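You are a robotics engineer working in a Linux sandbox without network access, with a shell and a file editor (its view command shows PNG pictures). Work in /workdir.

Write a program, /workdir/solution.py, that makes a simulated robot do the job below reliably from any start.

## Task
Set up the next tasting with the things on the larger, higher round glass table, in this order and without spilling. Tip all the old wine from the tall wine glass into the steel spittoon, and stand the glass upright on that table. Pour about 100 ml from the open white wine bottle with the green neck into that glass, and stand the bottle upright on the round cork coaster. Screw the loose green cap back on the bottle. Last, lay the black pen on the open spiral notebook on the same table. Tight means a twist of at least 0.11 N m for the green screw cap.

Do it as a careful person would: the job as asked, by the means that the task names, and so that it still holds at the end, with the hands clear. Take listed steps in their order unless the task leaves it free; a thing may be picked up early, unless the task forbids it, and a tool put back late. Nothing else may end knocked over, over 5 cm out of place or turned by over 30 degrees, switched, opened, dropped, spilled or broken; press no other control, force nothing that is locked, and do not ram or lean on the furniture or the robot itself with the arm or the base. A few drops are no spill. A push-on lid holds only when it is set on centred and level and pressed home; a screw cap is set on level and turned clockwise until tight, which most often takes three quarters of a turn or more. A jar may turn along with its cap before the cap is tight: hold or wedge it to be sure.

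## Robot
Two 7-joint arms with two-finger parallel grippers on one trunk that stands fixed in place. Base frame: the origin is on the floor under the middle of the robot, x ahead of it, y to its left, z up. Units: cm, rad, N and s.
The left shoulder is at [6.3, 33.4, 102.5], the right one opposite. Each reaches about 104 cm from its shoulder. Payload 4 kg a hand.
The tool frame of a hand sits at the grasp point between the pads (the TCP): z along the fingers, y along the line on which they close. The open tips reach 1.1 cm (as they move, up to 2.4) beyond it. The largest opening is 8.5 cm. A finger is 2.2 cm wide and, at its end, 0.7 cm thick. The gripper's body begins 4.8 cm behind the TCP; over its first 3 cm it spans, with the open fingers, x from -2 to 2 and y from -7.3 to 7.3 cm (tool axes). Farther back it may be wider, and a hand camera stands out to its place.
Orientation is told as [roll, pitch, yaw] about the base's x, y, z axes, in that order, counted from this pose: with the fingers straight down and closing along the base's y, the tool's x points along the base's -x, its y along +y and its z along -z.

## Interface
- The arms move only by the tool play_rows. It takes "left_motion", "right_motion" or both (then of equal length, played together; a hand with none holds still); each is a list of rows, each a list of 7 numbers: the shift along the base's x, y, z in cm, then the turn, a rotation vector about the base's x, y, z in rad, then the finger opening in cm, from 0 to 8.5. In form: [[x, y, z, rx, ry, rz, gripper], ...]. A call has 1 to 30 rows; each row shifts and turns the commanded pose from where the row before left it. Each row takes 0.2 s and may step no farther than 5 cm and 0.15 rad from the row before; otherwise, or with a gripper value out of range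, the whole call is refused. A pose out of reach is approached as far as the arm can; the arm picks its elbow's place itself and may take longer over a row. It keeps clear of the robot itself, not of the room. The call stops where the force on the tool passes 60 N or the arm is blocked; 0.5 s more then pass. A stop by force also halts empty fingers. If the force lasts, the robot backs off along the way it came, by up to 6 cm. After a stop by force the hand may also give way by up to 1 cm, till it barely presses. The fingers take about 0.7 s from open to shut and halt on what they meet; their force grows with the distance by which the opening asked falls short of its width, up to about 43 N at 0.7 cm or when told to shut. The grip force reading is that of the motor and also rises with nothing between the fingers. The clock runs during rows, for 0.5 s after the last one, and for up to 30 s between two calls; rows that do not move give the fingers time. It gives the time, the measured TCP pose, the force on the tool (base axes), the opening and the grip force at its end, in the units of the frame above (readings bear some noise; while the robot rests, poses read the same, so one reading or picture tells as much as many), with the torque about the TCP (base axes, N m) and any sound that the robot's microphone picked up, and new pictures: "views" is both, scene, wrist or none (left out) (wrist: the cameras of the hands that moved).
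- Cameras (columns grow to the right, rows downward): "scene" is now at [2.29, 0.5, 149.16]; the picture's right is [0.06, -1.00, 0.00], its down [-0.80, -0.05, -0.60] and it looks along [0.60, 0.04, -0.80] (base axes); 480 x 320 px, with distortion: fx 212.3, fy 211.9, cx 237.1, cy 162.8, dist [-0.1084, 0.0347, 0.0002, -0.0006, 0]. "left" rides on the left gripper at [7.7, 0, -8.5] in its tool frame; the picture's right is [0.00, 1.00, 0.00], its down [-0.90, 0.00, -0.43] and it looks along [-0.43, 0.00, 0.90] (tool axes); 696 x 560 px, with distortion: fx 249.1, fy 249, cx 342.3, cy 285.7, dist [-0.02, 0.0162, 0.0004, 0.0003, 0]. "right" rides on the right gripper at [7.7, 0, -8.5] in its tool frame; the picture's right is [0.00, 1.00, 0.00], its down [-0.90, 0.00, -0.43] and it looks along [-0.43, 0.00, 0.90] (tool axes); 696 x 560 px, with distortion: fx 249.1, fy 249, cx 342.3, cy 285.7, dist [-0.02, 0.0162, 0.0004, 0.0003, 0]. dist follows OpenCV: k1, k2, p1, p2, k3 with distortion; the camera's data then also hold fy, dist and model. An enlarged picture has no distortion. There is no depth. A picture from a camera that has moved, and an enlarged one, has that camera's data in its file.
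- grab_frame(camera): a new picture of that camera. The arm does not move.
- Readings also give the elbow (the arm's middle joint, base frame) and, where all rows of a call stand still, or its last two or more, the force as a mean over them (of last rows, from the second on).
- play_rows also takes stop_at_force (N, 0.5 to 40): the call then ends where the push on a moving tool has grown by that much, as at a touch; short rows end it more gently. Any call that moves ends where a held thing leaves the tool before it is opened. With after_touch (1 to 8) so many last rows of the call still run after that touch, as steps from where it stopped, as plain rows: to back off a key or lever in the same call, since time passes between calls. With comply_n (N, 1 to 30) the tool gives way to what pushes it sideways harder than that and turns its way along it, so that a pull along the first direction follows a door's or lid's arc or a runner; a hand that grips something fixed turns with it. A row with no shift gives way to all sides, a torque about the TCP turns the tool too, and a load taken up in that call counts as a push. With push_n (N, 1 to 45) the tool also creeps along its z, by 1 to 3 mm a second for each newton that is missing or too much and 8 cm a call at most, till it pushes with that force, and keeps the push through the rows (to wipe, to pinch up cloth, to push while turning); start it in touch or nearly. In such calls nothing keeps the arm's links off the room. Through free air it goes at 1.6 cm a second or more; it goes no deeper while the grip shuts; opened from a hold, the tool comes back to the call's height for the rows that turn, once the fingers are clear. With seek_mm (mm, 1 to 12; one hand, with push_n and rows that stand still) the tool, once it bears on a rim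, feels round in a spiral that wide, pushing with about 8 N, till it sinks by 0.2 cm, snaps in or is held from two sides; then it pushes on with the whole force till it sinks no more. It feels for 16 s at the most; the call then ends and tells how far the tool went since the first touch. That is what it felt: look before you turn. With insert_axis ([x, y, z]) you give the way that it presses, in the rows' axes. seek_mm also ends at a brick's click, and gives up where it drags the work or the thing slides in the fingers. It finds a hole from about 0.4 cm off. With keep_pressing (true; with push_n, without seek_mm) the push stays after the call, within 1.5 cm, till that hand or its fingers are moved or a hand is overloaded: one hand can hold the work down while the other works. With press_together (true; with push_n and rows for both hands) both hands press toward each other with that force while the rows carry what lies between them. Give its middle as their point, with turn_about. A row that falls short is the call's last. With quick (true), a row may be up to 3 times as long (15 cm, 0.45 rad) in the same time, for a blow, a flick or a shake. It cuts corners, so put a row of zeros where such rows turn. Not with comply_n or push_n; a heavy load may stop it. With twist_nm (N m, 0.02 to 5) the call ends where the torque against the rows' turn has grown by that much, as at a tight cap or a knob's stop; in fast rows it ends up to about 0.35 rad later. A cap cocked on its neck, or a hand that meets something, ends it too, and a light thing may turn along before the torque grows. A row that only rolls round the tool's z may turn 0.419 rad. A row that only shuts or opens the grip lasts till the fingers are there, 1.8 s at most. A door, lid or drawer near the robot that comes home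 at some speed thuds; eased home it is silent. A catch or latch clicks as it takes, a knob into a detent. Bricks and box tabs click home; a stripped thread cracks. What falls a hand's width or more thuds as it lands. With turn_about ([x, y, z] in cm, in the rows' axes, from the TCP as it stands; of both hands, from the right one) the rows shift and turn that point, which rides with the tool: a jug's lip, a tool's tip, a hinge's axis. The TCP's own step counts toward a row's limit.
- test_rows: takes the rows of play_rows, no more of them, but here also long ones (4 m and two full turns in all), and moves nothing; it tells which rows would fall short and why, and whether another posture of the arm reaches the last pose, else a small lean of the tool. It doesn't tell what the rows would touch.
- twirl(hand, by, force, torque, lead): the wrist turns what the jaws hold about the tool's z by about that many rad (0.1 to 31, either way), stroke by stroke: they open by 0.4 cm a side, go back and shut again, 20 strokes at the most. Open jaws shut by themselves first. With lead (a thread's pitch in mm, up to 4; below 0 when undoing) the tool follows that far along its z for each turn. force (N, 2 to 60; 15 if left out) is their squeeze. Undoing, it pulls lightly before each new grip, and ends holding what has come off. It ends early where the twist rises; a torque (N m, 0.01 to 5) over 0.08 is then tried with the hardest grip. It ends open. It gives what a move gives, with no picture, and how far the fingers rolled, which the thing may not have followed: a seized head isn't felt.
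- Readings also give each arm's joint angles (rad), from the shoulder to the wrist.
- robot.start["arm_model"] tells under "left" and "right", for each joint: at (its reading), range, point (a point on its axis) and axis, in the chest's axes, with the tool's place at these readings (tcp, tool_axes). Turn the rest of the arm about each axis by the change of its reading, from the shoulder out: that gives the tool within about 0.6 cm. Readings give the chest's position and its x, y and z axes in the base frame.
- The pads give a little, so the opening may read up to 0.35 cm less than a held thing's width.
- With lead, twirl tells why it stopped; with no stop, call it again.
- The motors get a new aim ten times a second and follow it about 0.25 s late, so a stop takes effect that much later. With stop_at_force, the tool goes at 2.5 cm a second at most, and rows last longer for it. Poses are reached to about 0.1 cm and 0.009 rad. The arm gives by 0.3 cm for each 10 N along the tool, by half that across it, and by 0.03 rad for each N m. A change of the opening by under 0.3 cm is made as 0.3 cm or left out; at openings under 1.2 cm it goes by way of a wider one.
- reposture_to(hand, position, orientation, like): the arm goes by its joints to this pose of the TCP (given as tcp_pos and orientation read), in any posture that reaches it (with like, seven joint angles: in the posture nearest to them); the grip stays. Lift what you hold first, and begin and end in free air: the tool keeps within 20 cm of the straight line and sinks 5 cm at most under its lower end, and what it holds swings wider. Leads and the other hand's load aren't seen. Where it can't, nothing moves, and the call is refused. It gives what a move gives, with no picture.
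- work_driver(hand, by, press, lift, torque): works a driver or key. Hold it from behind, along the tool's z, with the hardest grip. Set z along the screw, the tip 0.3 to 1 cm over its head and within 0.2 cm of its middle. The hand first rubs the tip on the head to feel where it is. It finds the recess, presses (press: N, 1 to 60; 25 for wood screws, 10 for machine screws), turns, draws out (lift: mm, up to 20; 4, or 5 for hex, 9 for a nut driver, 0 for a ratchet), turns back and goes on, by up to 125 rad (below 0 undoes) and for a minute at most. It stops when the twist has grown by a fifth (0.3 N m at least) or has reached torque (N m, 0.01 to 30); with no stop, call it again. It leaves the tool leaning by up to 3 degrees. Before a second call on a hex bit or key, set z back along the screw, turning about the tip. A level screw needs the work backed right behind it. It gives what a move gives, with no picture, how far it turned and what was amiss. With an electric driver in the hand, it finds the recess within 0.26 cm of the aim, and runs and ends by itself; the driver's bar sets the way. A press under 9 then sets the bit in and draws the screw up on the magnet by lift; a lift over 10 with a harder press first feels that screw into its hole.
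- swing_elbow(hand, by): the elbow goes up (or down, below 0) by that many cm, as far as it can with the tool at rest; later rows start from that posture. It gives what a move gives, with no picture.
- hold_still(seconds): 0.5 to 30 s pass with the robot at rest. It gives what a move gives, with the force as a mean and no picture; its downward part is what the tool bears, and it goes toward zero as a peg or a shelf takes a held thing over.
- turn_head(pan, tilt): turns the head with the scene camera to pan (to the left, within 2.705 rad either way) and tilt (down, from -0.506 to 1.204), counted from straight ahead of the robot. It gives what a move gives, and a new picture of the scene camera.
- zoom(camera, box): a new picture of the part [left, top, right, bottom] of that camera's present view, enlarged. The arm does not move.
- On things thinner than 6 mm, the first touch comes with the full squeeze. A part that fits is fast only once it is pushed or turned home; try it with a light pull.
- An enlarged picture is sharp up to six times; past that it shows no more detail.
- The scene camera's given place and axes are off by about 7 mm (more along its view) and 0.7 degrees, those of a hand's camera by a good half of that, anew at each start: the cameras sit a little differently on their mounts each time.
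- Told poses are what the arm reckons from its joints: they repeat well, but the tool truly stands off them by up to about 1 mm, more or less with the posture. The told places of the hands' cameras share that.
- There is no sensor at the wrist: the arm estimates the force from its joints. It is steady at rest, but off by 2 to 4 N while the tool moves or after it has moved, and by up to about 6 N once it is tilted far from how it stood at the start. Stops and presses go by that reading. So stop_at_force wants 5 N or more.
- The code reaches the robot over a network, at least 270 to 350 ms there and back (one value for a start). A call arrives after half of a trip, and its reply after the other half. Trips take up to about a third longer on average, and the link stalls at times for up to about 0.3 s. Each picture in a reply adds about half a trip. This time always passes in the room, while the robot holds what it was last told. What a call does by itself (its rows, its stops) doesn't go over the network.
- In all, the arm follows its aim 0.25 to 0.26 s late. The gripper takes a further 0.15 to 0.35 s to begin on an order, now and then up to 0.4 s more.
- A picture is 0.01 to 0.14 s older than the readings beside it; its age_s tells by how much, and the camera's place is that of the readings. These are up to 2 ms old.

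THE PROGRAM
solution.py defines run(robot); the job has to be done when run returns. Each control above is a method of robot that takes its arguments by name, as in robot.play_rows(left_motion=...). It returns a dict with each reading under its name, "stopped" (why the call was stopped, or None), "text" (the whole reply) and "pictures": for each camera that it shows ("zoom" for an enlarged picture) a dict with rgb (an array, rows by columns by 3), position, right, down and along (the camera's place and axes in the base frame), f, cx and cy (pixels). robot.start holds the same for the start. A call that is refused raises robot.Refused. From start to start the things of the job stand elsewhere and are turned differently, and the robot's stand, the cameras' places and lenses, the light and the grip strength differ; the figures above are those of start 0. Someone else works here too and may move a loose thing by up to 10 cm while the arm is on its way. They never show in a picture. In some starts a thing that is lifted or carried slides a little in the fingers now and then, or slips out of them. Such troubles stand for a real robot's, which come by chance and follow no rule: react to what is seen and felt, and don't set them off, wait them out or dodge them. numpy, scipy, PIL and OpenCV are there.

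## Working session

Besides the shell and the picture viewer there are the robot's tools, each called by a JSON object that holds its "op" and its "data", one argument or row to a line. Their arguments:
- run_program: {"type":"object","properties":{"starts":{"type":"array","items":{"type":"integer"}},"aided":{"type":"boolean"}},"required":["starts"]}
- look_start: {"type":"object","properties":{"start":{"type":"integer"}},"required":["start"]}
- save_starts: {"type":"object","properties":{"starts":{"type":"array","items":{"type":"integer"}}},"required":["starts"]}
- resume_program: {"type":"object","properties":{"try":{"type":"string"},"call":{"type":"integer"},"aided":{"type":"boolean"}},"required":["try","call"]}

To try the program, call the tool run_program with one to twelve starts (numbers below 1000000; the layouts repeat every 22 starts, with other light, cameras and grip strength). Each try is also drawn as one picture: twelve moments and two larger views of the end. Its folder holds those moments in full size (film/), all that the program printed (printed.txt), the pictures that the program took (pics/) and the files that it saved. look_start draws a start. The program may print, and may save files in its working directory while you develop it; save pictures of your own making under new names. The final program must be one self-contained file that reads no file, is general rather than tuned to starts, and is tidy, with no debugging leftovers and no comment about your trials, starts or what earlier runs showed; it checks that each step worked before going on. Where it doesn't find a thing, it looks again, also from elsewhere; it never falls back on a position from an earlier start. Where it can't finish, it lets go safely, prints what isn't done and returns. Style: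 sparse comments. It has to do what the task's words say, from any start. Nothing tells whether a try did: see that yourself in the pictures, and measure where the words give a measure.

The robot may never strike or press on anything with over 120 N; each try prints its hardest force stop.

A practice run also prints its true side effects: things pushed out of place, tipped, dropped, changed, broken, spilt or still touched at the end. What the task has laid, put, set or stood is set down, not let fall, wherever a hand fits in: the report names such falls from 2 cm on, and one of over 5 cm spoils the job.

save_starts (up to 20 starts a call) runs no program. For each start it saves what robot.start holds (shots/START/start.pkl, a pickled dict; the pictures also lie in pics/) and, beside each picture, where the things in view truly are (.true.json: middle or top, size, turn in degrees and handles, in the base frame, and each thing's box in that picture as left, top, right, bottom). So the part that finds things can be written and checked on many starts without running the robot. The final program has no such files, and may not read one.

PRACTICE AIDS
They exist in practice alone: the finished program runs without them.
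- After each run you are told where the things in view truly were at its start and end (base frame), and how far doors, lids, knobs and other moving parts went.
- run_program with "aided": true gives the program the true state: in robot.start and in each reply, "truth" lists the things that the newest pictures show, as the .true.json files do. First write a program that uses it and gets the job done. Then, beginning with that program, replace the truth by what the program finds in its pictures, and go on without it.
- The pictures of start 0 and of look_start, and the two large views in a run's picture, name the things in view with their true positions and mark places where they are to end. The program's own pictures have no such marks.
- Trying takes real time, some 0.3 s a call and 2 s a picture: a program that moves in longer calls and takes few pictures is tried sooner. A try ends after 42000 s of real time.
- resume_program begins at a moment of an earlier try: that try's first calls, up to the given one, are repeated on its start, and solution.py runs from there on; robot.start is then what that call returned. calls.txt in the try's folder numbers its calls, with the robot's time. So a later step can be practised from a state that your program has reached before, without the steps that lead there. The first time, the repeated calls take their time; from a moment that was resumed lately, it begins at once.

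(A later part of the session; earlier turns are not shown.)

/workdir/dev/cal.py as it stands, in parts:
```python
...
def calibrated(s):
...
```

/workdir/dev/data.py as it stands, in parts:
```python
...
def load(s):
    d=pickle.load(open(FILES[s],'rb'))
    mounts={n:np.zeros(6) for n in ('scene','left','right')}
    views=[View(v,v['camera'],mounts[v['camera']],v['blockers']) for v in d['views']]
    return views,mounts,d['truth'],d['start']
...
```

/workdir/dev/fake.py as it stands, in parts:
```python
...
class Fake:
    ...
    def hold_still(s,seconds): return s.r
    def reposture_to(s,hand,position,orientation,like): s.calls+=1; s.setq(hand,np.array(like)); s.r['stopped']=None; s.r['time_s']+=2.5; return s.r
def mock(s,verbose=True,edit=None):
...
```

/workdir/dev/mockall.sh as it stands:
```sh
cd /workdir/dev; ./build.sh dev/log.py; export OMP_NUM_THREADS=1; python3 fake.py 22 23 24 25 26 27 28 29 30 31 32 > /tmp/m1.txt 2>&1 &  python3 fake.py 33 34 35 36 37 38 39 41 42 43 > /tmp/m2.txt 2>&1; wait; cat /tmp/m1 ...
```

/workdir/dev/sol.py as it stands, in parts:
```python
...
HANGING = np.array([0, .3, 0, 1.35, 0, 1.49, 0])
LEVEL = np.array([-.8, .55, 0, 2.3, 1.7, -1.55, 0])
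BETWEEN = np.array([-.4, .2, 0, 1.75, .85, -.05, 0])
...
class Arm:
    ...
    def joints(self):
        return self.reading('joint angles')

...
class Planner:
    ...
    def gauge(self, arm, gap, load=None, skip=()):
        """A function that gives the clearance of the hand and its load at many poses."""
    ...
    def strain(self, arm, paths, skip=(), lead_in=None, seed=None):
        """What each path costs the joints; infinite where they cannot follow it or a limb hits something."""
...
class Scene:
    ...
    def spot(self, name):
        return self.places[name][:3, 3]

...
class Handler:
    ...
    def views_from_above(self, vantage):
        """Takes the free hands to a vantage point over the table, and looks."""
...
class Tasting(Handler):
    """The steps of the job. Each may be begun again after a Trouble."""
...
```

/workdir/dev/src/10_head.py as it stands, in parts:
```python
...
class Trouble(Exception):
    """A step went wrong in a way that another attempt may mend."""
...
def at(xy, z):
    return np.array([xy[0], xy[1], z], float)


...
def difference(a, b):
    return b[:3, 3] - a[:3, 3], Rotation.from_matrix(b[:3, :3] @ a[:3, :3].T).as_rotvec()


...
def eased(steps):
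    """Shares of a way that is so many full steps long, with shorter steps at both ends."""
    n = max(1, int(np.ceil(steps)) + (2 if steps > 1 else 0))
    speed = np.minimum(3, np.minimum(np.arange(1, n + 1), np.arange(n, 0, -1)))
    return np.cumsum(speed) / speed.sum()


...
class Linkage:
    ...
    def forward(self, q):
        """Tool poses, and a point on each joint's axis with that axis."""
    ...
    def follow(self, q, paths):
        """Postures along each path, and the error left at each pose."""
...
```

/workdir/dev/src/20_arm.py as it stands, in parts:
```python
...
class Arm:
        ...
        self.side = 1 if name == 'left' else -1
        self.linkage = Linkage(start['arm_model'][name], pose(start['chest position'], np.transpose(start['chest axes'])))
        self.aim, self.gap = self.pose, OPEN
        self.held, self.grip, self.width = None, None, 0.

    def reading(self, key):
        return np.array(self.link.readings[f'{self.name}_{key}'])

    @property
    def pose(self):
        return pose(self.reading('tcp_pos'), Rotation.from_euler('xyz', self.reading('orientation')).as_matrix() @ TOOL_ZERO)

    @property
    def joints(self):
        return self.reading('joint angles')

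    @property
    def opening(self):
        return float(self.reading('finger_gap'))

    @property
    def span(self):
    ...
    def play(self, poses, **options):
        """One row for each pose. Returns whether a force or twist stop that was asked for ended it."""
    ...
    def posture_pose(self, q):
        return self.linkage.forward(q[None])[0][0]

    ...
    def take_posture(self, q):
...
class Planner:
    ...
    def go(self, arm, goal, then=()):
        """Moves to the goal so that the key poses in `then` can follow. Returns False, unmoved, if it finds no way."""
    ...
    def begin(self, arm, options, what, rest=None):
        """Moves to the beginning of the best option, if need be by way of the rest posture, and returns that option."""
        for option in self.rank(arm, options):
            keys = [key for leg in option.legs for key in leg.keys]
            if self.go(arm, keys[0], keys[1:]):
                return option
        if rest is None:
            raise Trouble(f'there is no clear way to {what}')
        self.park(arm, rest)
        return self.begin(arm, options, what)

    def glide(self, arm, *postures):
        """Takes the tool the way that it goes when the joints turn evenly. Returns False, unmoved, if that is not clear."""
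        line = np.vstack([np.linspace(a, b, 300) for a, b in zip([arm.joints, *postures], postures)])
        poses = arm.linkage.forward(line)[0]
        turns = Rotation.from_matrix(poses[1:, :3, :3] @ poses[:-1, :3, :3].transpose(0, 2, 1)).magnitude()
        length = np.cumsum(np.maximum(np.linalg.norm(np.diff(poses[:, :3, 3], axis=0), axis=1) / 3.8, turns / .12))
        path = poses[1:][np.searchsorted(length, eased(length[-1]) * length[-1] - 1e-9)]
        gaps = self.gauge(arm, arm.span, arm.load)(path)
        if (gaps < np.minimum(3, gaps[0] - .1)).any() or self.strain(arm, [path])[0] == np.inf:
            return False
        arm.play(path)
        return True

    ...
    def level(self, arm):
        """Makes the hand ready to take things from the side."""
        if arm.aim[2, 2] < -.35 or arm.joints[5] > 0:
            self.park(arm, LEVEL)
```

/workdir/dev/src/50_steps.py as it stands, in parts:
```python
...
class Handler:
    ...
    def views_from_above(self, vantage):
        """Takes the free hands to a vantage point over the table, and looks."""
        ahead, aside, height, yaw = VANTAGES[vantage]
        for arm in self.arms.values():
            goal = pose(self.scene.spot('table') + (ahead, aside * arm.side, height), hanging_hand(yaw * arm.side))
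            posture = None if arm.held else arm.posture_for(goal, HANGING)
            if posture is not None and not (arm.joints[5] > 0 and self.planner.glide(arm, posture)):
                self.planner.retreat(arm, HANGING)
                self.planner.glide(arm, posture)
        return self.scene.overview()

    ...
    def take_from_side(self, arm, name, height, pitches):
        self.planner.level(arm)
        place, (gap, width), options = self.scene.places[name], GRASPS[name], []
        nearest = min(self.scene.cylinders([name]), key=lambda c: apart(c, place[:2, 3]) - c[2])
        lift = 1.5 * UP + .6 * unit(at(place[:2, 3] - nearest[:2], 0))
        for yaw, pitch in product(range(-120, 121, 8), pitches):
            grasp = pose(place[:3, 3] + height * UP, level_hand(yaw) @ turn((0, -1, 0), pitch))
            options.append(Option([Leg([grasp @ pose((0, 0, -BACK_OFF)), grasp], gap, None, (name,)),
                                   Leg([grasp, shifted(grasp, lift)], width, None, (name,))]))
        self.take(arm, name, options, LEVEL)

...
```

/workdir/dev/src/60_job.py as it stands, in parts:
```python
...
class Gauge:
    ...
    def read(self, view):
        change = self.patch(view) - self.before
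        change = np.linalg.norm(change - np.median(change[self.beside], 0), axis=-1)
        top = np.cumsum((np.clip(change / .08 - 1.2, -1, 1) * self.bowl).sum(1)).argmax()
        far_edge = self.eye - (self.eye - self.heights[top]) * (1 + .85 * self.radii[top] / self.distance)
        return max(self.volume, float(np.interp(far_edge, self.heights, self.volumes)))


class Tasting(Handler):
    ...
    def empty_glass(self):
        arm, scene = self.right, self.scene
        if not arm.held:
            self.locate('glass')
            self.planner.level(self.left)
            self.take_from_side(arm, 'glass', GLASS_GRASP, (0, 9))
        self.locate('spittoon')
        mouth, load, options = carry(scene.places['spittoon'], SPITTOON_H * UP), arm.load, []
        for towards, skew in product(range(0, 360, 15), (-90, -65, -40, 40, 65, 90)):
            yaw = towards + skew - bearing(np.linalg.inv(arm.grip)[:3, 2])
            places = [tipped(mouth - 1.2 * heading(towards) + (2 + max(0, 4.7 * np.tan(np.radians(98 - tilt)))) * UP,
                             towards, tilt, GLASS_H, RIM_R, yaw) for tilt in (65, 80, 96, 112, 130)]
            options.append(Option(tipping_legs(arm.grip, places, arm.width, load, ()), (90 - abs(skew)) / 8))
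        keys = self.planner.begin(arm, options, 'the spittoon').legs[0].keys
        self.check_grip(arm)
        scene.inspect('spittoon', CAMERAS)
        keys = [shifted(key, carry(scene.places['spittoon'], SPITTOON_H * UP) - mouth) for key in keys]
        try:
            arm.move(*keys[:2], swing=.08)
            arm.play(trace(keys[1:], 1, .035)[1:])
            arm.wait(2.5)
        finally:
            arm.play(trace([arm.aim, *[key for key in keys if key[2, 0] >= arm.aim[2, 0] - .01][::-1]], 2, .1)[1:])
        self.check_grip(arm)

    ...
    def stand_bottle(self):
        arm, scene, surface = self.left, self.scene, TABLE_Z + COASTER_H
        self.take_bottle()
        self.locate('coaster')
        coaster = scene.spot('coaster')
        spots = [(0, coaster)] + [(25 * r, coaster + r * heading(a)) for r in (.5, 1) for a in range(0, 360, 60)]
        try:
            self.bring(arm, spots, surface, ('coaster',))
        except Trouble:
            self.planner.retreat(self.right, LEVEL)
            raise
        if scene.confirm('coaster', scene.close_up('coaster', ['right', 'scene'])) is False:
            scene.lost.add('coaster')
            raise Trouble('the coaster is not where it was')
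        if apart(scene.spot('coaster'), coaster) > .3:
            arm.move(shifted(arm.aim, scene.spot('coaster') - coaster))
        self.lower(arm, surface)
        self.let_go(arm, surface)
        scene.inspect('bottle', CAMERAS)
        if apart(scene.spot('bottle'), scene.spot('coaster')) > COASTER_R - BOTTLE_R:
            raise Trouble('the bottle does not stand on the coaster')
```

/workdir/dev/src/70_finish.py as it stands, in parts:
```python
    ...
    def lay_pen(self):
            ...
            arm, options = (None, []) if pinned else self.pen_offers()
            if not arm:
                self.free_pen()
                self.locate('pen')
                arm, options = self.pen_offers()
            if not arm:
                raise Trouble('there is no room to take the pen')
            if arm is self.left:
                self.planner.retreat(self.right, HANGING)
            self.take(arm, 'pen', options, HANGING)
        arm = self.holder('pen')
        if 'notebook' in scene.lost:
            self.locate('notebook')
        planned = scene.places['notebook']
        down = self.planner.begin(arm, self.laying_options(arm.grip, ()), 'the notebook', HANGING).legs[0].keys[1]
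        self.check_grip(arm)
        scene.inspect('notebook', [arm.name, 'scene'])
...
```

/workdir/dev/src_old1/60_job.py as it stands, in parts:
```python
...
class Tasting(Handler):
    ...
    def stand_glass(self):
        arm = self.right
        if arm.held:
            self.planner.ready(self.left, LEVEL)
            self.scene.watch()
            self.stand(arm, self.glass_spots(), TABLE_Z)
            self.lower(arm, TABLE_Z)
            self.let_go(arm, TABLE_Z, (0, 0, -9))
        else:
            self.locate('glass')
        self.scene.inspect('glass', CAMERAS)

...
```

```bash
cd /workdir/dev; cat cal.py data.py | head -70; cat > g1.py <<'E'
from fake import *
s=int(sys.argv[1])
V,sc,th=calibrated(s); st=load(s)[3]; f=Fake(st); job=f.job=Tasting(f); S=job.scene
S.places=dict(sc.places); S.overview=lambda *a:[]
job.views_from_above(0)
P=job.planner
print('table',S.spot('table').round(1))
for arm in job.arms.values():
    print(arm.name,arm.joints.round(2))
    postures=[HANGING,BETWEEN,LEVEL]
    line = np.vstack([np.linspace(a, b, 12) for a, b in zip([arm.joints, *postures], postures)])
    path=arm.linkage.forward(line)[0]
    gaps=P.gauge(arm,arm.span,arm.load)(path)
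    q,e=arm.linkage.follow(arm.joints,[path])
    for m,g,qq,ee,l in zip(path,gaps,q[0],e[0],line): print(m[:3,3].round(0),m[:3,2].round(1),round(g,1),qq.round(2),ee.round(4))
    print(P.strain(arm,[path]))
E
python3 g1.py 22
```

```text
from t6 import *
import os
def calibrated(s):
    V,M,th,st=load(s); sc=Scene(types.SimpleNamespace(mounts=M))
    f=f'/tmp/cal{s}.pkl'
    if os.path.exists(f):
        sc.places,m=pickle.load(open(f,'rb'))
        for k in M: M[k][:]=m[k]
        for v in V: sc.expose(v)
        return V,sc,th
    W=[View(st['pictures'][c],c,M[c],V[0].blockers) for c in ('scene','left','right')]
    sc.find_table(W)
    for v in V: sc.expose(v)
    for n in ('spittoon','bottle','coaster'): sc.places[n]=sc.candidates(n,V)[0]
    sc.fit(['table','spittoon','bottle','coaster'],V,(2,1.5,1,.6,.4,.3),True)
    for n in ('notebook','glass','cap'):
        sc.places[n]=sc.candidates(n,V)[0]; sc.settle(n,V)
    sc.fit(['table','spittoon','bottle','coaster','glass','cap'],V,(.35,.3),True)
    pickle.dump((sc.places,M),open(f,'wb'))
    return V,sc,th
import glob,pickle,sys,numpy as np,cv2
sys.path.insert(0,'/workdir/dev')
import sol
from sol import *
FILES={int(f.split('start')[1].split('/')[0]):f for f in sorted(glob.glob('/workdir/runs/*/survey.pkl'))}
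STARTS=sorted(FILES)
def load(s):
    d=pickle.load(open(FILES[s],'rb'))
    mounts={n:np.zeros(6) for n in ('scene','left','right')}
    views=[View(v,v['camera'],mounts[v['camera']],v['blockers']) for v in d['views']]
    return views,mounts,d['truth'],d['start']
def sheet(ims,cols,out='/workdir/dev/v/a.png',labels=None):
    ims=[np.clip(i,0,255).astype(np.uint8) for i in ims]
    ims=[np.ascontiguousarray(np.dstack([i]*3) if i.ndim==2 else i) for i in ims]
    h=max(i.shape[0] for i in ims); w=max(i.shape[1] for i in ims)
    o=[]
    for k,i in enumerate(ims):
        p=np.zeros((h,w,3),np.uint8); p[:i.shape[0],:i.shape[1]]=i
        if labels: cv2.putText(p,str(labels[k]),(3,14),0,.5,(255,255,0),1)
        o.append(p)
    while len(o)%cols: o.append(np.zeros_like(o[0]))
    cv2.imwrite(out,np.vstack([np.hstack(o[i:i+cols]) for i in range(0,len(o),cols)])[...,::-1])
table [64.9 -5.  66. ]
left [ 0.64  0.57  0.67  0.95 -0.35  1.72 -0.97]
[ 56.  16. 111.] [ 0.  0. -1.] 13.8 [ 0.64  0.57  0.67  0.95 -0.35  1.72 -0.97] 0.0
[ 56.  18. 111.] [-0. -0. -1.] 14.1 [ 0.6   0.56  0.66  0.99 -0.34  1.7  -0.87] 0.0
[ 56.  20. 110.] [-0. -0. -1.] 14.4 [ 0.57  0.54  0.65  1.02 -0.33  1.69 -0.76] 0.0
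[ 55.  22. 110.] [-0. -0. -1.] 14.9 [ 0.53  0.52  0.63  1.06 -0.32  1.67 -0.66] 0.0
[ 55.  23. 110.] [-0. -0. -1.] 15.5 [ 0.5   0.49  0.62  1.1  -0.31  1.65 -0.55] 0.0
[ 54.  25. 110.] [-0. -0. -1.] 16.2 [ 0.48  0.47  0.61  1.14 -0.29  1.63 -0.45] 0.0
[ 54.  27. 110.] [-0. -0. -1.] 17.0 [ 0.45  0.45  0.59  1.17 -0.28  1.62 -0.34] 0.0
[ 53.  28. 110.] [-0. -0. -1.] 17.9 [ 0.43  0.42  0.58  1.21 -0.26  1.59 -0.24] 0.0
[ 52.  29. 109.] [-0. -0. -1.] 18.8 [ 0.41  0.4   0.57  1.25 -0.24  1.57 -0.14] 0.0
[ 51.  31. 109.] [-0. -0. -1.] 19.8 [ 0.4   0.37  0.56  1.29 -0.21  1.55 -0.04] 0.0
[ 51.  32. 109.] [-0. -0. -1.] 20.8 [ 0.38  0.34  0.55  1.33 -0.19  1.53  0.06] 0.0
[ 50.  33. 109.] [ 0.  0. -1.] 21.8 [ 0.37  0.32  0.54  1.36 -0.16  1.5   0.15] 0.0
[ 50.  33. 109.] [ 0.  0. -1.] 21.8 [ 0.37  0.32  0.54  1.36 -0.16  1.5   0.15] 0.0
[ 53.  37. 109.] [ 0.1  0.1 -1. ] 21.2 [ 0.36  0.31  0.56  1.4  -0.11  1.35  0.16] 0.0
[ 55.  41. 109.] [ 0.2  0.2 -1. ] 20.7 [ 0.35  0.3   0.59  1.44 -0.06  1.2   0.18] 0.0
[ 58.  45. 109.] [ 0.3  0.2 -0.9] 20.2 [ 0.34  0.29  0.62  1.48 -0.01  1.05  0.2 ] 0.0
[ 60.  48. 111.] [ 0.4  0.3 -0.9] 20.9 [0.32 0.29 0.64 1.51 0.04 0.9  0.22] 0.0
[ 62.  52. 112.] [ 0.5  0.4 -0.8] 21.9 [0.31 0.28 0.65 1.55 0.07 0.75 0.25] 0.0
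[ 63.  54. 114.] [ 0.6  0.4 -0.7] 23.3 [0.28 0.27 0.66 1.59 0.1  0.6  0.29] 0.0
[ 65.  56. 115.] [ 0.6  0.4 -0.6] 24.9 [0.25 0.26 0.65 1.62 0.11 0.45 0.35] 0.0001
[ 66.  58. 117.] [ 0.7  0.4 -0.6] 26.7 [0.19 0.25 0.62 1.66 0.1  0.31 0.44] 0.0001
[ 67.  58. 119.] [ 0.8  0.4 -0.5] 28.1 [0.08 0.23 0.51 1.69 0.07 0.18 0.57] 0.0003
[ 68.  58. 120.] [ 0.8  0.4 -0.4] 29.0 [-0.15  0.21  0.27  1.72  0.01  0.06  0.73] 0.0009
[ 68.  58. 122.] [ 0.9  0.3 -0.3] 29.8 [-0.54  0.21 -0.17  1.75  0.01 -0.03  0.86] 0.0034
[ 68.  58. 122.] [ 0.9  0.3 -0.3] 29.8 [-0.54  0.21 -0.17  1.75  0.01 -0.03  0.86] 0.0
[ 68.  57. 119.] [ 0.9  0.3 -0.3] 27.0 [-0.85  0.28 -0.52  1.79  0.14 -0.11  0.88] 0.0029
[ 68.  55. 116.] [ 0.9  0.2 -0.3] 24.2 [-1.04  0.36 -0.75  1.83  0.28 -0.16  0.88] 0.001
[ 68.  53. 113.] [ 0.9  0.1 -0.4] 21.4 [-1.18  0.45 -0.93  1.88  0.41 -0.19  0.89] 0.0006
[ 67.  51. 111.] [ 0.9 -0.  -0.4] 18.8 [-1.28  0.56 -1.07  1.93  0.52 -0.19  0.91] 0.0004
[ 65.  48. 108.] [ 0.9 -0.2 -0.4] 16.5 [-1.37  0.68 -1.2   1.98  0.62 -0.16  0.93] 0.0003
[ 63.  45. 106.] [ 0.9 -0.3 -0.4] 14.7 [-1.43  0.82 -1.31  2.02  0.71 -0.11  0.95] 0.0003
[ 61.  42. 104.] [ 0.8 -0.4 -0.3] 13.7 [-1.48  0.97 -1.42  2.07  0.77 -0.03  0.97] 0.0002
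[ 58.  39. 104.] [ 0.8 -0.5 -0.3] 14.3 [-1.52  1.13 -1.52  2.12  0.8   0.06  0.98] 0.0002
[ 54.  36. 104.] [ 0.7 -0.6 -0.2] 16.7 [-1.55  1.29 -1.61  2.17  0.8   0.15  1.  ] 0.0002
[ 51.  33. 105.] [ 0.7 -0.7 -0.2] 18.3 [-1.57  1.44 -1.7   2.22  0.77  0.23  1.01] 0.0002
[ 47.  31. 106.] [ 0.6 -0.8 -0.1] 19.5 [-1.59  1.58 -1.77  2.27  0.72  0.29  1.01] 0.0001
[18.72607605]
right [ 0.61  0.56  0.95  1.06 -0.45  1.71 -0.68]
[ 56. -26. 111.] [ 0. -0. -1.] 21.0 [ 0.61  0.56  0.95  1.06 -0.45  1.71 -0.68] 0.0
[ 55. -27. 110.] [-0.  0. -1.] 20.4 [ 0.58  0.55  0.93  1.09 -0.45  1.7  -0.59] 0.0
[ 55. -28. 110.] [-0.  0. -1.] 19.9 [ 0.56  0.54  0.91  1.12 -0.44  1.69 -0.5 ] 0.0
[ 54. -29. 109.] [-0.  0. -1.] 19.4 [ 0.54  0.53  0.9   1.15 -0.43  1.68 -0.42] 0.0
[ 54. -30. 109.] [-0.  0. -1.] 19.2 [ 0.52  0.52  0.88  1.17 -0.41  1.67 -0.33] 0.0
[ 53. -30. 109.] [-0.  0. -1.] 19.0 [ 0.51  0.5   0.86  1.2  -0.4   1.66 -0.24] 0.0
[ 53. -31. 109.] [-0.  0. -1.] 18.9 [ 0.5   0.48  0.85  1.23 -0.38  1.64 -0.16] 0.0
[ 52. -31. 109.] [-0.  0. -1.] 19.0 [ 0.5   0.46  0.83  1.26 -0.36  1.62 -0.07] 0.0
[ 51. -32. 109.] [-0.  0. -1.] 19.1 [ 0.5   0.43  0.82  1.29 -0.33  1.6   0.01] 0.0
[ 51. -32. 109.] [-0.  0. -1.] 19.3 [ 0.51  0.41  0.81  1.31 -0.31  1.57  0.09] 0.0
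[ 50. -33. 109.] [-0.  0. -1.] 19.6 [ 0.51  0.38  0.79  1.34 -0.28  1.55  0.16] 0.0
[ 50. -33. 109.] [ 0. -0. -1.] 20.0 [ 0.53  0.35  0.78  1.37 -0.24  1.52  0.23] 0.0
[ 50. -33. 109.] [ 0. -0. -1.] 20.0 [ 0.53  0.35  0.78  1.37 -0.24  1.52  0.23] 0.0
[ 53. -37. 109.] [ 0.1 -0.1 -1. ] 19.9 [ 0.52  0.34  0.81  1.41 -0.2   1.37  0.25] 0.0
[ 55. -41. 109.] [ 0.2 -0.2 -1. ] 21.2 [ 0.51  0.34  0.84  1.44 -0.16  1.21  0.27] 0.0
[ 58. -45. 109.] [ 0.3 -0.2 -0.9] 23.6 [ 0.5   0.33  0.86  1.48 -0.13  1.06  0.29] 0.0
[ 60. -48. 111.] [ 0.4 -0.3 -0.9] 26.2 [ 0.48  0.32  0.88  1.52 -0.1   0.9   0.33] 0.0
[ 62. -52. 112.] [ 0.5 -0.4 -0.8] 28.7 [ 0.46  0.32  0.89  1.55 -0.08  0.75  0.37] 0.0
[ 63. -54. 114.] [ 0.6 -0.4 -0.7] 28.6 [ 0.43  0.31  0.88  1.59 -0.07  0.6   0.43] 0.0001
[ 65. -56. 115.] [ 0.6 -0.4 -0.6] 28.7 [ 0.39  0.29  0.86  1.63 -0.07  0.45  0.51] 0.0001
[ 66. -58. 117.] [ 0.7 -0.4 -0.6] 29.5 [ 0.32  0.27  0.79  1.66 -0.1   0.31  0.61] 0.0001
[ 67. -58. 119.] [ 0.8 -0.4 -0.5] 30.7 [ 0.18  0.24  0.64  1.7  -0.15  0.18  0.76] 0.0004
[ 67. -58. 120.] [ 0.8 -0.4 -0.4] 32.2 [-0.1   0.21  0.33  1.72 -0.22  0.07  0.96] 0.0014
[ 68. -58. 122.] [ 0.9 -0.3 -0.3] 33.2 [-0.57  0.21 -0.2   1.75 -0.22 -0.03  1.1 ] 0.0083
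[ 68. -58. 122.] [ 0.9 -0.3 -0.3] 33.2 [-0.57  0.21 -0.2   1.75 -0.22 -0.03  1.1 ] 0.0
[ 68. -57. 119.] [ 0.9 -0.3 -0.3] 32.1 [-0.9   0.29 -0.6   1.79 -0.08 -0.11  1.11] 0.0065
[ 68. -55. 116.] [ 0.9 -0.2 -0.3] 31.2 [-1.1   0.38 -0.83  1.83  0.06 -0.15  1.12] 0.001
[ 68. -54. 113.] [ 0.9 -0.1 -0.4] 30.3 [-1.22  0.48 -1.    1.88  0.18 -0.17  1.14] 0.0006
[ 67. -51. 111.] [ 0.9  0.  -0.4] 27.0 [-1.31  0.6  -1.13  1.93  0.29 -0.17  1.17] 0.0003
[ 65. -48. 108.] [ 0.9  0.2 -0.4] 23.7 [-1.38  0.72 -1.24  1.98  0.37 -0.14  1.2 ] 0.0002
[ 63. -45. 106.] [ 0.9  0.3 -0.4] 20.6 [-1.44  0.85 -1.34  2.02  0.44 -0.09  1.23] 0.0002
[ 60. -42. 104.] [ 0.8  0.4 -0.3] 18.0 [-1.49  0.98 -1.43  2.07  0.49 -0.03  1.25] 0.0002
[ 57. -39. 104.] [ 0.8  0.5 -0.3] 15.6 [-1.52  1.12 -1.51  2.12  0.51  0.05  1.27] 0.0001
[ 54. -36. 104.] [ 0.7  0.6 -0.2] 14.6 [-1.55  1.26 -1.58  2.17  0.52  0.12  1.28] 0.0001
[ 51. -33. 105.] [ 0.7  0.7 -0.2] 15.6 [-1.58  1.39 -1.65  2.22  0.5   0.19  1.28] 0.0001
[ 47. -31. 106.] [ 0.6  0.8 -0.1] 18.5 [-1.6   1.52 -1.72  2.27  0.45  0.25  1.27] 0.0001
[inf]
```

```bash
cd /workdir; grep -n "def park" -B22 -A22 dev/src_old1/20_arm.py | sed -n 1,70p; cut -c1-230 runs/015_start44/log.txt | grep -v zoom | head -50
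```

```text
249-        found = sorted((f for f in found if f[0] < 1e4), key=lambda f: f[0])
250-        for i in range(0, len(found), 30):
251-            yield [f[3] for f in found[i:i + 30]]
252-
253-    def go(self, arm, goal, then=(), skip=(), **speed):
254-        """Moves to the goal so that the key poses in `then` can follow. Returns False, unmoved, if it finds no way."""
255-        for ways in self.routes(arm, goal, skip):
256-            strains = self.strain(arm, [trace([arm.aim, *keys, *then]) for keys in ways])
257-            for i in np.argsort(strains + .3 * np.arange(len(ways)))[:2]:
258-                if strains[i] < np.inf and arm.can_play([*ways[i], *then]):
259-                    arm.move(*ways[i], **speed)
260-                    return True
261-        return False
262-
263-    def begin(self, arm, options, what, least=.3, **speed):
264-        """Moves to the beginning of the best option, and returns that option."""
265-        for option in self.rank(arm, options, least):
266-            keys = [key for leg in option.legs for key in leg.keys]
267-            if self.go(arm, keys[0], keys[1:], **speed):
268-                return option
269-        raise Trouble(f'no clear way to {what}')
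270-
271:    def park(self, arm, posture):
272-        """Takes the empty hand to the HANGING or the LEVEL posture."""
273-        own = LEVEL if arm.aim[2, 2] > -.35 else HANGING
274-        if own is not posture or np.abs(arm.joints - posture).max() > .1:
275-            rest = arm.posture_pose(own)
276-            if not self.swings_free(arm, own):
277-                stops = [rest, pose(rest[:3, 3], arm.aim[:3, :3]), pose(at(arm.aim[:2, 3], rest[2, 3]), arm.aim[:3, :3])]
278-                if not any(self.go(arm, stop) and self.swings_free(arm, own) for stop in stops):
279-                    raise Trouble(f'no clear way back for the {arm.name} hand')
280-            for q in [own] if own is posture else [own, BETWEEN, posture]:
281-                self.swing(arm, q)
282-
283-    def ready(self, arm, posture):
284-        """Parks the hand only if it does not already point the way of that posture."""
285-        if (arm.aim[2, 2] > -.35) != (posture is LEVEL) or arm.aim[2, 0] < .7 and posture is LEVEL:
286-            self.park(arm, posture)
287-
288-    def swings_free(self, arm, posture):
289-        q = np.linspace(arm.joints, posture, 20)
290-        poses = arm.linkage.forward(q)[0]
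291-        return poses[:, 2, 3].min() > TABLE_Z + BOTTLE_H + 3 and self.gauge(arm, min(arm.opening, OPEN))(poses).min() > 3
292-
293-    @staticmethod
4 reposture_to cpu 0.0 wall 5.5 t 7.8 left rows 0 p [45.98,12.67,115.5] o [0.01,0.0,2.01] f [-0.3,-1.0,-0.5] m [0.08,0.03,0.11] g 8.53 q [0.5,0.33,0.06,1.1,-0.03,1.71,0.68] {'hand': 'left'}
5 reposture_to cpu 0.0 wall 6.0 t 14.1 left rows 0 p [55.98,15.84,110.98] o [-0.0,-0.0,-2.27] f [0.4,-1.0,0.0] m [0.22,0.07,0.18] g 8.53 q [0.4,0.54,0.14,0.93,-0.08,1.68,-1.15] {'hand': 'left'}
6 reposture_to cpu 0.0 wall 5.5 t 20.3 right rows 0 p [44.85,-20.31,115.77] o [-0.02,0.01,-2.01] f [-0.8,0.4,-0.1] m [-0.05,-0.06,0.28] g 8.53 q [0.36,0.23,0.09,1.24,-0.04,1.68,0.85] {'hand': 'right'}
7 reposture_to cpu 0.0 wall 5.1 t 26.5 right rows 0 p [56.03,-26.18,111.0] o [0.0,-0.0,2.27] f [-0.2,1.4,-1.2] m [-0.29,0.11,0.14] g 8.53 q [0.21,0.47,0.14,1.04,-0.07,1.64,-0.96] {'hand': 'right'}
14 reposture_to cpu 0.3 wall 3.2 t 38.3 right rows 0 p [49.8,-32.91,109.21] o [-0.0,0.0,-3.14] f [0.0,1.6,0.3] m [-0.14,0.22,0.24] g 8.53 q [-0.0,0.3,-0.0,1.35,-0.0,1.49,0.0] {'hand': 'right'}
15 reposture_to cpu 0.0 wall 2.9 t 41.5 right rows 0 p [62.55,-53.01,112.65] o [0.48,0.55,-2.98] f [-0.8,1.8,0.0] m [-0.2,-0.13,-0.05] g 8.53 q [-0.19,0.25,0.02,1.55,0.41,0.72,0.01] {'hand': 'right'}
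16 reposture_to cpu 0.0 wall 2.4 t 44.8 right rows 0 p [67.88,-57.82,121.56] o [1.11,0.68,-2.24] f [-0.7,0.2,1.5] m [0.1,0.4,-0.17] g 8.53 q [-0.45,0.2,-0.06,1.74,0.72,-0.03,0.13] {'hand': 'right'}
17 reposture_to cpu 0.0 wall 3.1 t 47.9 right rows 0 p [64.83,-47.98,107.89] o [1.1,0.71,-1.7] f [0.1,-1.2,0.5] m [0.08,0.07,0.29] g 8.53 q [-0.64,0.38,-0.05,2.02,1.2,-0.78,0.08] {'hand': 'right'}
18 reposture_to cpu 0.0 wall 2.6 t 51.1 right rows 0 p [47.15,-31.17,106.48] o [1.38,1.28,-0.87] f [0.9,-0.4,1.0] m [-0.22,0.35,0.45] g 8.53 q [-0.82,0.55,-0.02,2.3,1.7,-1.54,0.0] {'hand': 'right'}
19 play_rows cpu 0.0 wall 1.6 t 52.7 right rows 1 p [47.16,-31.18,106.47] o [1.38,1.28,-0.87] f [0.9,-0.3,1.0] m [-0.23,0.36,0.43] g 4.52 q [-0.82,0.55,-0.02,2.3,1.7,-1.54,0.0] {}
20 test_rows cpu 0.1 wall 0.4 t 52.7  {}
21 play_rows cpu 0.0 wall 2.5 t 56.5 right rows 12 p [51.12,-28.78,72.21] o [2.71,1.57,0.41] f [0.6,-1.1,1.6] m [-0.39,0.55,0.21] g 4.52 q [-0.72,1.6,-0.06,1.91,1.54,-1.52,0.36] {}
23 play_rows cpu 0.1 wall 2.5 t 59.6 right rows 9 p [56.76,-21.91,72.23] o [1.9,1.57,-0.4] f [0.4,-1.4,2.1] m [-0.35,0.51,0.49] g 4.52 q [-0.58,1.61,-0.21,1.87,1.36,-1.42,0.36] {}
24 play_rows cpu 0.0 wall 2.2 t 61.5 right rows 1 p [56.75,-21.95,72.25] o [2.02,1.57,-0.28] f [0.5,-1.6,2.2] m [-0.26,0.49,0.44] g 0.61 q [-0.58,1.6,-0.21,1.87,1.36,-1.42,0.36] {}
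25 play_rows cpu 0.0 wall 2.7 t 63.1 right rows 4 p [56.32,-22.34,73.73] o [1.21,1.57,-1.09] f [0.5,-0.7,-1.3] m [-0.26,0.48,0.38] g 0.61 q [-0.59,1.57,-0.21,1.91,1.37,-1.42,0.37] {}
28 grab_frame cpu 0.0 wall 2.1 t 63.1  {'camera': 'right'}
29 test_rows cpu 1.4 wall 2.3 t 63.1  {}
30 play_rows cpu 0.0 wall 21.1 t 72.4 right rows 27 p [77.48,-26.51,87.35] o [-0.97,1.57,2.95] f [0.5,-1.3,0.3] m [-0.16,0.73,0.15] g 0.61 q [-0.45,1.26,-0.24,1.5,1.25,-1.22,-0.28] {}
34 play_rows cpu 0.1 wall 18.1 t 78.5 right rows 18 p [77.32,-26.51,87.46] o [1.57,0.44,-0.78] f [1.2,-0.9,-0.7] m [-0.36,0.4,0.46] g 0.61 q [-0.37,1.24,-0.11,1.51,1.18,-1.32,0.81] {}
35 play_rows cpu 0.0 wall 137.6 t 85.3 right rows 30 p [75.83,-25.09,98.04] o [1.57,-0.41,-0.79] f [0.7,-2.3,0.4] m [-0.35,0.23,0.42] g 0.61 q [-0.28,0.98,0.01,1.66,1.12,-1.35,1.54] {}
36 play_rows cpu 0.0 wall 42.6 t 88.2 right rows 10 p [73.61,-22.92,101.69] o [1.57,-0.69,-0.79] f [1.0,-0.6,0.2] m [-0.18,0.26,0.34] g 0.61 q [-0.22,0.87,0.04,1.78,1.08,-1.35,1.82] {}
37 hold_still cpu 0.0 wall 56.3 t 92.0  {'seconds': 3}
38 play_rows cpu 0.0 wall 84.4 t 97.6 right rows 24 p [77.43,-26.66,87.4] o [1.57,0.44,-0.79] f [1.4,-1.9,0.5] m [-0.39,0.39,0.42] g 0.61 q [-0.37,1.24,-0.11,1.5,1.18,-1.31,0.81] {}
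39 play_rows cpu 0.0 wall 64.5 t 101.8 right rows 17 p [77.42,-26.67,87.38] o [-0.65,1.57,-3.0] f [0.2,-0.9,0.7] m [-0.28,0.59,0.4] g 0.61 q [-0.46,1.26,-0.25,1.5,1.26,-1.21,-0.29] {}
40 reposture_to cpu 0.0 wall 66.5 t 106.2 left rows 0 p [49.88,32.82,109.19] o [-0.0,0.0,-3.14] f [-0.3,-0.9,0.1] m [0.17,-0.01,0.03] g 8.53 q [0.02,0.3,0.02,1.35,-0.0,1.49,-0.0] {'hand': 'left'}
41 reposture_to cpu 0.0 wall 46.0 t 109.4 left rows 0 p [62.67,52.98,112.68] o [-0.49,0.54,2.97] f [0.6,-2.5,-1.2] m [0.35,0.03,0.26] g 8.53 q [-0.16,0.25,0.05,1.55,0.4,0.72,0.02] {'hand': 'left'}
42 reposture_to cpu 0.0 wall 45.6 t 112.6 left rows 0 p [67.88,57.87,121.55] o [-1.12,0.69,2.23] f [-2.1,-1.7,-1.3] m [0.13,-0.16,0.25] g 8.53 q [-0.46,0.2,-0.07,1.75,0.76,-0.04,0.1] {'hand': 'left'}
43 reposture_to cpu 0.0 wall 46.8 t 115.9 left rows 0 p [64.65,47.61,107.73] o [-1.1,0.72,1.69] f [-0.2,-1.1,-1.8] m [0.16,-0.2,0.16] g 8.53 q [-0.65,0.38,-0.06,2.03,1.21,-0.78,0.07] {'hand': 'left'}
44 reposture_to cpu 0.0 wall 47.0 t 119.1 left rows 0 p [47.16,31.22,106.43] o [-1.37,1.27,0.88] f [-2.4,-2.9,-1.6] m [0.0,-0.02,0.54] g 8.53 q [-0.82,0.55,-0.03,2.3,1.7,-1.53,0.0] {'hand': 'left'}
48 test_rows cpu 2.4 wall 36.8 t 119.1  {}
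49 play_rows cpu 0.0 wall 72.4 t 129.2 right rows 26 p [46.09,-14.52,75.13] o [0.92,1.57,-1.25] f [0.4,-1.1,-0.1] m [-0.24,0.72,0.39] g 0.61 q [-0.49,1.63,-0.16,2.14,1.4,-1.5,0.65] {}
50 play_rows cpu 0.0 wall 70.8 t 134.7 right rows 30 p [46.2,-14.52,72.28] o [1.47,1.57,-0.7] f [1.0,0.6,1.9] m [-0.12,0.45,0.38] g 0.61 q [-0.49,1.69,-0.16,2.07,1.41,-1.49,0.64] {'stop_at_force': 7.0} STOP stopped in row 23 (righ
51 play_rows cpu 0.0 wall 21.5 t 136.3 right rows 1 p [46.2,-14.52,72.28] o [1.29,1.57,-0.88] f [0.9,0.7,1.5] m [-0.17,0.45,0.36] g 4.49 q [-0.49,1.69,-0.16,2.07,1.41,-1.49,0.64] {}
52 play_rows cpu 0.0 wall 27.3 t 138.5 right rows 7 p [41.13,-21.97,72.3] o [0.93,1.57,-1.24] f [1.2,-0.9,1.9] m [-0.28,0.53,0.46] g 4.49 q [-0.66,1.69,0.03,2.09,1.64,-1.56,0.64] {}
58 grab_frame cpu 0.0 wall 7.0 t 138.5  {'camera': 'right'}
59 play_rows cpu 0.5 wall 18.5 t 142.8 left rows 1 p [47.17,31.21,106.41] o [-1.36,1.27,0.88] f [-2.9,-2.3,-1.7] m [-0.12,-0.13,0.59] g 8.53 q [-0.82,0.55,-0.03,2.3,1.7,-1.53,0.0] {}
60 test_rows cpu 0.1 wall 5.5 t 142.8  {}
61 play_rows cpu 0.0 wall 39.6 t 146.4 left rows 12 p [49.96,15.92,77.97] o [2.21,1.57,-2.19] f [-0.9,-1.4,-3.1] m [-0.43,-0.12,0.15] g 8.53 q [-0.46,1.43,-0.14,1.88,1.68,-1.41,0.15] {}
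63 play_rows cpu 0.1 wall 36.0 t 149.8 left rows 10 p [52.64,7.93,78.0] o [1.82,1.57,-2.58] f [-0.8,-2.0,-1.4] m [-0.32,0.04,0.19] g 8.53 q [-0.33,1.45,-0.26,1.86,1.51,-1.32,0.17] {}
64 play_rows cpu 0.0 wall 22.8 t 151.7 left rows 1 p [52.55,7.91,78.0] o [1.64,1.57,-2.76] f [-3.6,-2.1,-0.9] m [-0.31,0.1,0.28] g 7.17 q [-0.33,1.45,-0.26,1.86,1.51,-1.32,0.17] {}
65 play_rows cpu 0.0 wall 18.7 t 153.3 left rows 4 p [52.4,8.53,79.43] o [0.58,1.57,2.46] f [-2.4,-2.1,-13.0] m [-0.42,0.02,0.38] g 7.17 q [-0.33,1.4,-0.25,1.89,1.51,-1.33,0.16] {}
67 grab_frame cpu 0.0 wall 7.5 t 153.3  {'camera': 'left'}
68 grab_frame cpu 0.0 wall 6.7 t 153.3  {'camera': 'right'}
69 test_rows cpu 0.7 wall 11.8 t 153.3  {}
70 play_rows cpu 0.0 wall 48.5 t 159.7 right rows 16 p [54.06,-28.09,79.01] o [1.56,0.0,0.0] f [1.5,-1.0,1.3] m [-0.15,0.41,0.48] g 4.49 q [-0.55,1.45,-0.09,1.27,2.1,-1.71,1.16] {}
73 test_rows cpu 1.0 wall 14.3 t 159.7  {}
74 play_rows cpu 0.0 wall 26.6 t 164.0 left rows 7 p [57.25,-2.48,82.42] o [1.26,1.57,-2.62] f [-2.8,-2.8,-11.4] m [-0.22,-0.02,0.47] g 7.17 q [-0.04,1.52,-0.63,2.09,0.58,-1.54,0.75] {}
75 play_rows cpu 0.0 wall 35.9 t 166.8 left rows 10 p [57.21,-2.56,82.52] o [-1.57,0.97,0.84] f [-1.5,-3.8,-13.5] m [-0.37,-0.16,0.5] g 7.17 q [0.1,1.43,-0.45,2.09,0.5,-1.66,1.16] {}
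80 play_rows cpu 0.1 wall 32.2 t 171.5 left rows 9 p [57.22,-2.18,82.95] o [-1.57,0.56,0.84] f [-1.4,-3.4,-12.5] m [-0.21,-0.04,0.48] g 7.17 q [0.2,1.37,-0.32,2.11,0.45,-1.72,1.43] {}
82 play_rows cpu 0.0 wall 15.1 t 173.1 left rows 1 p [57.52,-1.79,83.65] o [-1.57,0.51,0.84] f [-1.2,-1.3,-12.2] m [-0.25,-0.02,0.27] g 7.17 q [0.2,1.34,-0.3,2.12,0.45,-1.72,1.45] {}
```

```bash
cd /workdir/dev; python3 - <<'E'
import re
p='src/20_arm.py'; s=open(p).read()
i=s.index('    def glide(self')
s=s[:i]+'''    def glide(self, arm, posture):
        """Takes the tool the way that it goes when the joints turn evenly. Returns False, unmoved, if that is not clear."""
        poses = arm.linkage.forward(np.linspace(arm.joints, posture, 300))[0]
        turns = Rotation.from_matrix(poses[1:, :3, :3] @ poses[:-1, :3, :3].transpose(0, 2, 1)).magnitude()
        length = np.cumsum(np.maximum(np.linalg.norm(np.diff(poses[:, :3, 3], axis=0), axis=1) / 3.8, turns / .12))
        path = poses[1:][np.searchsorted(length, eased(length[-1]) * length[-1] - 1e-9)]
        gaps = self.gauge(arm, arm.span, arm.load)(path)
        if (gaps < np.minimum(3, gaps[0] - .1)).any() or self.strain(arm, [path])[0] == np.inf:
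            return False
        arm.play(path)
        return True

    def retreat(self, arm):
        """Takes the hand to the place of its rest posture, after rising first if things are in the way."""
        here, there = arm.aim, arm.posture_pose(arm.rest)
        if max(np.linalg.norm(d) for d in difference(here, there)) < .1 or self.glide(arm, arm.rest):
            return
        for above in (pose(at(p[:2, 3], there[2, 3] + 4), here[:3, :3]) for p in (here, there)):
            if self.go(arm, above) and self.glide(arm, arm.rest):
                return
        if not self.go(arm, there) and arm.aim[2, 3] < there[2, 3]:
            raise Trouble(f'there is no clear way back for the {arm.name} hand')

    def park(self, arm, rest):
        """Takes the arm, elbow and all, to a rest posture."""
        self.retreat(arm)
        if arm.rest is not rest:
            arm.take_posture(BETWEEN)
        if np.abs(arm.joints - rest).max() > .2:
            arm.take_posture(rest)

    def ready(self, arm, rest):
        """Bends the wrist the way that it is bent in that rest posture."""
        if arm.rest is not rest:
            self.park(arm, rest)
'''
s=s.replace('''    @property
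    def opening(self):''','''    @property
    def rest(self):
        return LEVEL if self.joints[5] < 0 else HANGING

    @property
    def opening(self):''')
s=s.replace('''        """Moves to the beginning of the best option, if need be by way of the rest posture, and returns that option."""
''','''        """Moves to the beginning of the best option, if need be by way of the rest posture, and returns that option."""
        if rest is not None:
            self.ready(arm, rest)
''')
open(p,'w').write(s)
p='src/50_steps.py'; s=open(p).read()
s=s.replace('''            if posture is not None and not (arm.joints[5] > 0 and self.planner.glide(arm, posture)):
                self.planner.retreat(arm, HANGING)
                self.planner.glide(arm, posture)
''','''            if posture is not None and not (arm.rest is HANGING and self.planner.glide(arm, posture)):
                self.planner.park(arm, HANGING)
                self.planner.glide(arm, posture)
''')
s=s.replace("        self.planner.level(arm)\n        place, (gap","        place, (gap")
open(p,'w').write(s)
p='src/60_job.py'; s=open(p).read()
s=s.replace("self.planner.level(self.left)","self.planner.ready(self.left, LEVEL)").replace("        self.planner.level(arm)\n","").replace("self.planner.retreat(self.right, LEVEL)","self.planner.retreat(self.right)")
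open(p,'w').write(s)
p='src/70_finish.py'; s=open(p).read()
s=s.replace("self.planner.retreat(arm, HANGING)","self.planner.retreat(arm)").replace("self.planner.retreat(self.right, HANGING)","self.planner.retreat(self.right)")
open(p,'w').write(s)
E
sed -i "s/s.r\['time_s'\]+=2.5; return s.r/s.r['time_s']+=.85+d\/.33; return s.r/; s/def reposture_to(s,hand,position,orientation,like): s.calls+=1;/def reposture_to(s,hand,position,orientation,like): s.calls+=1; d=np.abs(s.job.arms[hand].joints-like).max();/" fake.py; time bash mockall.sh
```

```text
22 9s calls 74 t117+133 [-15. -15.] glaR:0 spiR:33 glaR:8 botL:0 glaR:21 glaL:61 botL:0 capL:21 botL:159 penR:73 notR:13
23 10s calls 79 t112+134 [-21.  -6.] glaR:0 spiR:40 glaR:3 botL:0 glaR:11 glaL:58 botL:18 capL:23 botL:159 spiR:0 spiR:11 
    trouble lay_pen 230.80140262783786 there is no room to take the pen spiR:0 spiR:11 
    trouble lay_pen 246.0014026278379 there is no room to take the pen 
    FAIL lay_pen: there is no room to take the pen
24 13s calls 90 t116+169 [-16. -14.] glaR:0 spiR:33 glaR:24 botL:0 glaR:20 glaL:63 botL:0 capL:21 botL:159 spiR:0 spiR:5 penL:99 notL:15 spiR:0 spiR:90
25 9s calls 79 t115+136 [-15. -15.] glaR:0 spiR:44 glaR:10 botL:0 glaR:24 glaL:61 botL:1 capL:21 botL:159 spiR:0 spiR:11 
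    trouble lay_pen 234.65077672403942 there is no room to take the pen spiR:0 spiR:10 
    trouble lay_pen 250.65077672403945 there is no room to take the pen 
    FAIL lay_pen: there is no room to take the pen
26 8s calls 77 t117+147 [-18. -12.] glaR:0 spiR:33 glaR:18 botL:0 glaR:11 glaL:64 botL:0 capL:21 botL:159 penR:74 notR:11
27 7s calls 72 t114+122 [-18. -12.] glaR:0 spiR:33 glaR:24 botL:0 glaR:11 glaL:66 botL:0 capL:21 botL:159 penR:70 notR:11
28 8s calls 74 t116+130 [-15. -15.] glaR:0 spiR:33 glaR:8 botL:0 glaR:22 glaL:61 botL:1 capL:21 botL:159 penR:88 notR:10
29 10s calls 90 t110+170 [-16. -14.] glaR:0 spiR:53 glaR:29 botL:0 glaR:14 glaL:69 botL:0 capL:21 botL:159 spiR:0 spiR:7 penR:72 notR:10 spiR:0 spiR:1
30 11s calls 80 t116+137 [-19. -10.] glaR:0 spiR:33 glaR:14 botL:18 glaR:11 glaL:65 botL:1 capL:21 botL:159 spiR:0 spiR:0 
    trouble lay_pen 237.380082748787 there is no room to take the pen spiR:0 spiR:0 
    trouble lay_pen 252.58008274878705 there is no room to take the pen 
    FAIL lay_pen: there is no room to take the pen
31 11s calls 75 t124+134 [  1. -21.] glaR:0 spiR:33 glaR:60 botL:0 glaR:11 glaL:58 botL:1 capL:21 botL:159 penR:83 notR:10
32 8s calls 73 t115+128 [-15. -12.] glaR:5 spiR:33 glaR:85 botL:19 glaR:11 glaL:77 botL:1 capL:21 botL:159 penR:67 notR:6
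33 11s calls 80 t119+138 [-20.  -8.] glaR:0 spiR:33 glaR:29 botL:15 glaR:11 glaL:60 botL:4 capL:21 botL:159 spiR:0 spiR:0 
    trouble lay_pen 241.32980111360402 there is no room to take the pen spiR:0 spiR:0 
    trouble lay_pen 256.52980111360404 there is no room to take the pen 
    FAIL lay_pen: there is no room to take the pen
34 10s calls 79 t118+134 [-18. -12.] glaR:0 spiR:33 glaR:5 botL:0 glaR:13 glaL:60 botL:1 capL:21 botL:159 spiR:0 spiR:3 
    trouble lay_pen 237.146864303017 there is no room to take the pen spiR:0 spiR:3 
    trouble lay_pen 252.34686430301704 there is no room to take the pen 
    FAIL lay_pen: there is no room to take the pen
35 8s calls 76 t124+131 [-18. -12.] glaR:7 spiR:33 glaR:40 botL:2 glaR:11 glaL:72 botL:1 capL:21 botL:159 penR:66 notR:6
36 16s calls 76 t116+146 [-15. -15.] glaR:0 spiR:33 glaR:30 botL:0 glaR:24 glaL:61 botL:1 capL:21 botL:159 penR:109 notR:9* notR:9
37 8s calls 72 t117+125 [-19. -10.] glaR:0 spiR:34 glaR:10 botL:0 glaR:11 glaL:59 botL:0 capL:21 botL:159 penR:67 notR:6
38 10s calls 79 t116+133 [-19. -10.] glaR:0 spiR:33 glaR:19 botL:0 glaR:11 glaL:63 botL:0 capL:21 botL:159 spiR:0 spiR:2 
    trouble lay_pen 234.2223883359246 there is no room to take the pen spiR:0 spiR:2 
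    trouble lay_pen 249.42238833592464 there is no room to take the pen 
    FAIL lay_pen: there is no room to take the pen
39 10s calls 76 t120+136 [-19. -10.] glaR:2 spiR:33 glaR:8 botL:0 glaR:11 glaL:59 botL:1 capL:21 botL:159 penR:74 notR:13
41 10s calls 95 t129+152 [-21.  -6.] spiR:0 spiR:30 glaR:0 spiR:34 glaR:2 botL:2 glaR:11 glaL:58 botL:3 capL:21 botL:159 penR:90 notR:14 spiR:0 spiR:29 
    trouble return_spittoon 265.9909073446376 the spittoon is not back in its place spiR:0 spiR:29 
    trouble return_spittoon 281.19090734463765 the spittoon is not back in its place 
    FAIL return_spittoon: the spittoon is not back in its place
42 11s calls 79 t114+135 [-16. -14.] glaR:0 spiR:34 glaR:48 botL:0 glaR:11 glaL:69 botL:0 capL:21 botL:159 spiR:0 spiR:0 
    trouble lay_pen 233.54697526354303 there is no room to take the pen spiR:0 spiR:0 
    trouble lay_pen 248.74697526354308 there is no room to take the pen 
    FAIL lay_pen: there is no room to take the pen
   !! lag 0.017
43 14s calls 74 t116+133 [-15. -15.] glaR:0 spiR:33 glaR:16 botL:0 glaR:14 glaL:64 botL:0 capL:21 botL:159 penL:205* penL:205 notL:15* notL:15
real	2m15.305s
user	3m44.445s
sys	0m0.951s
```

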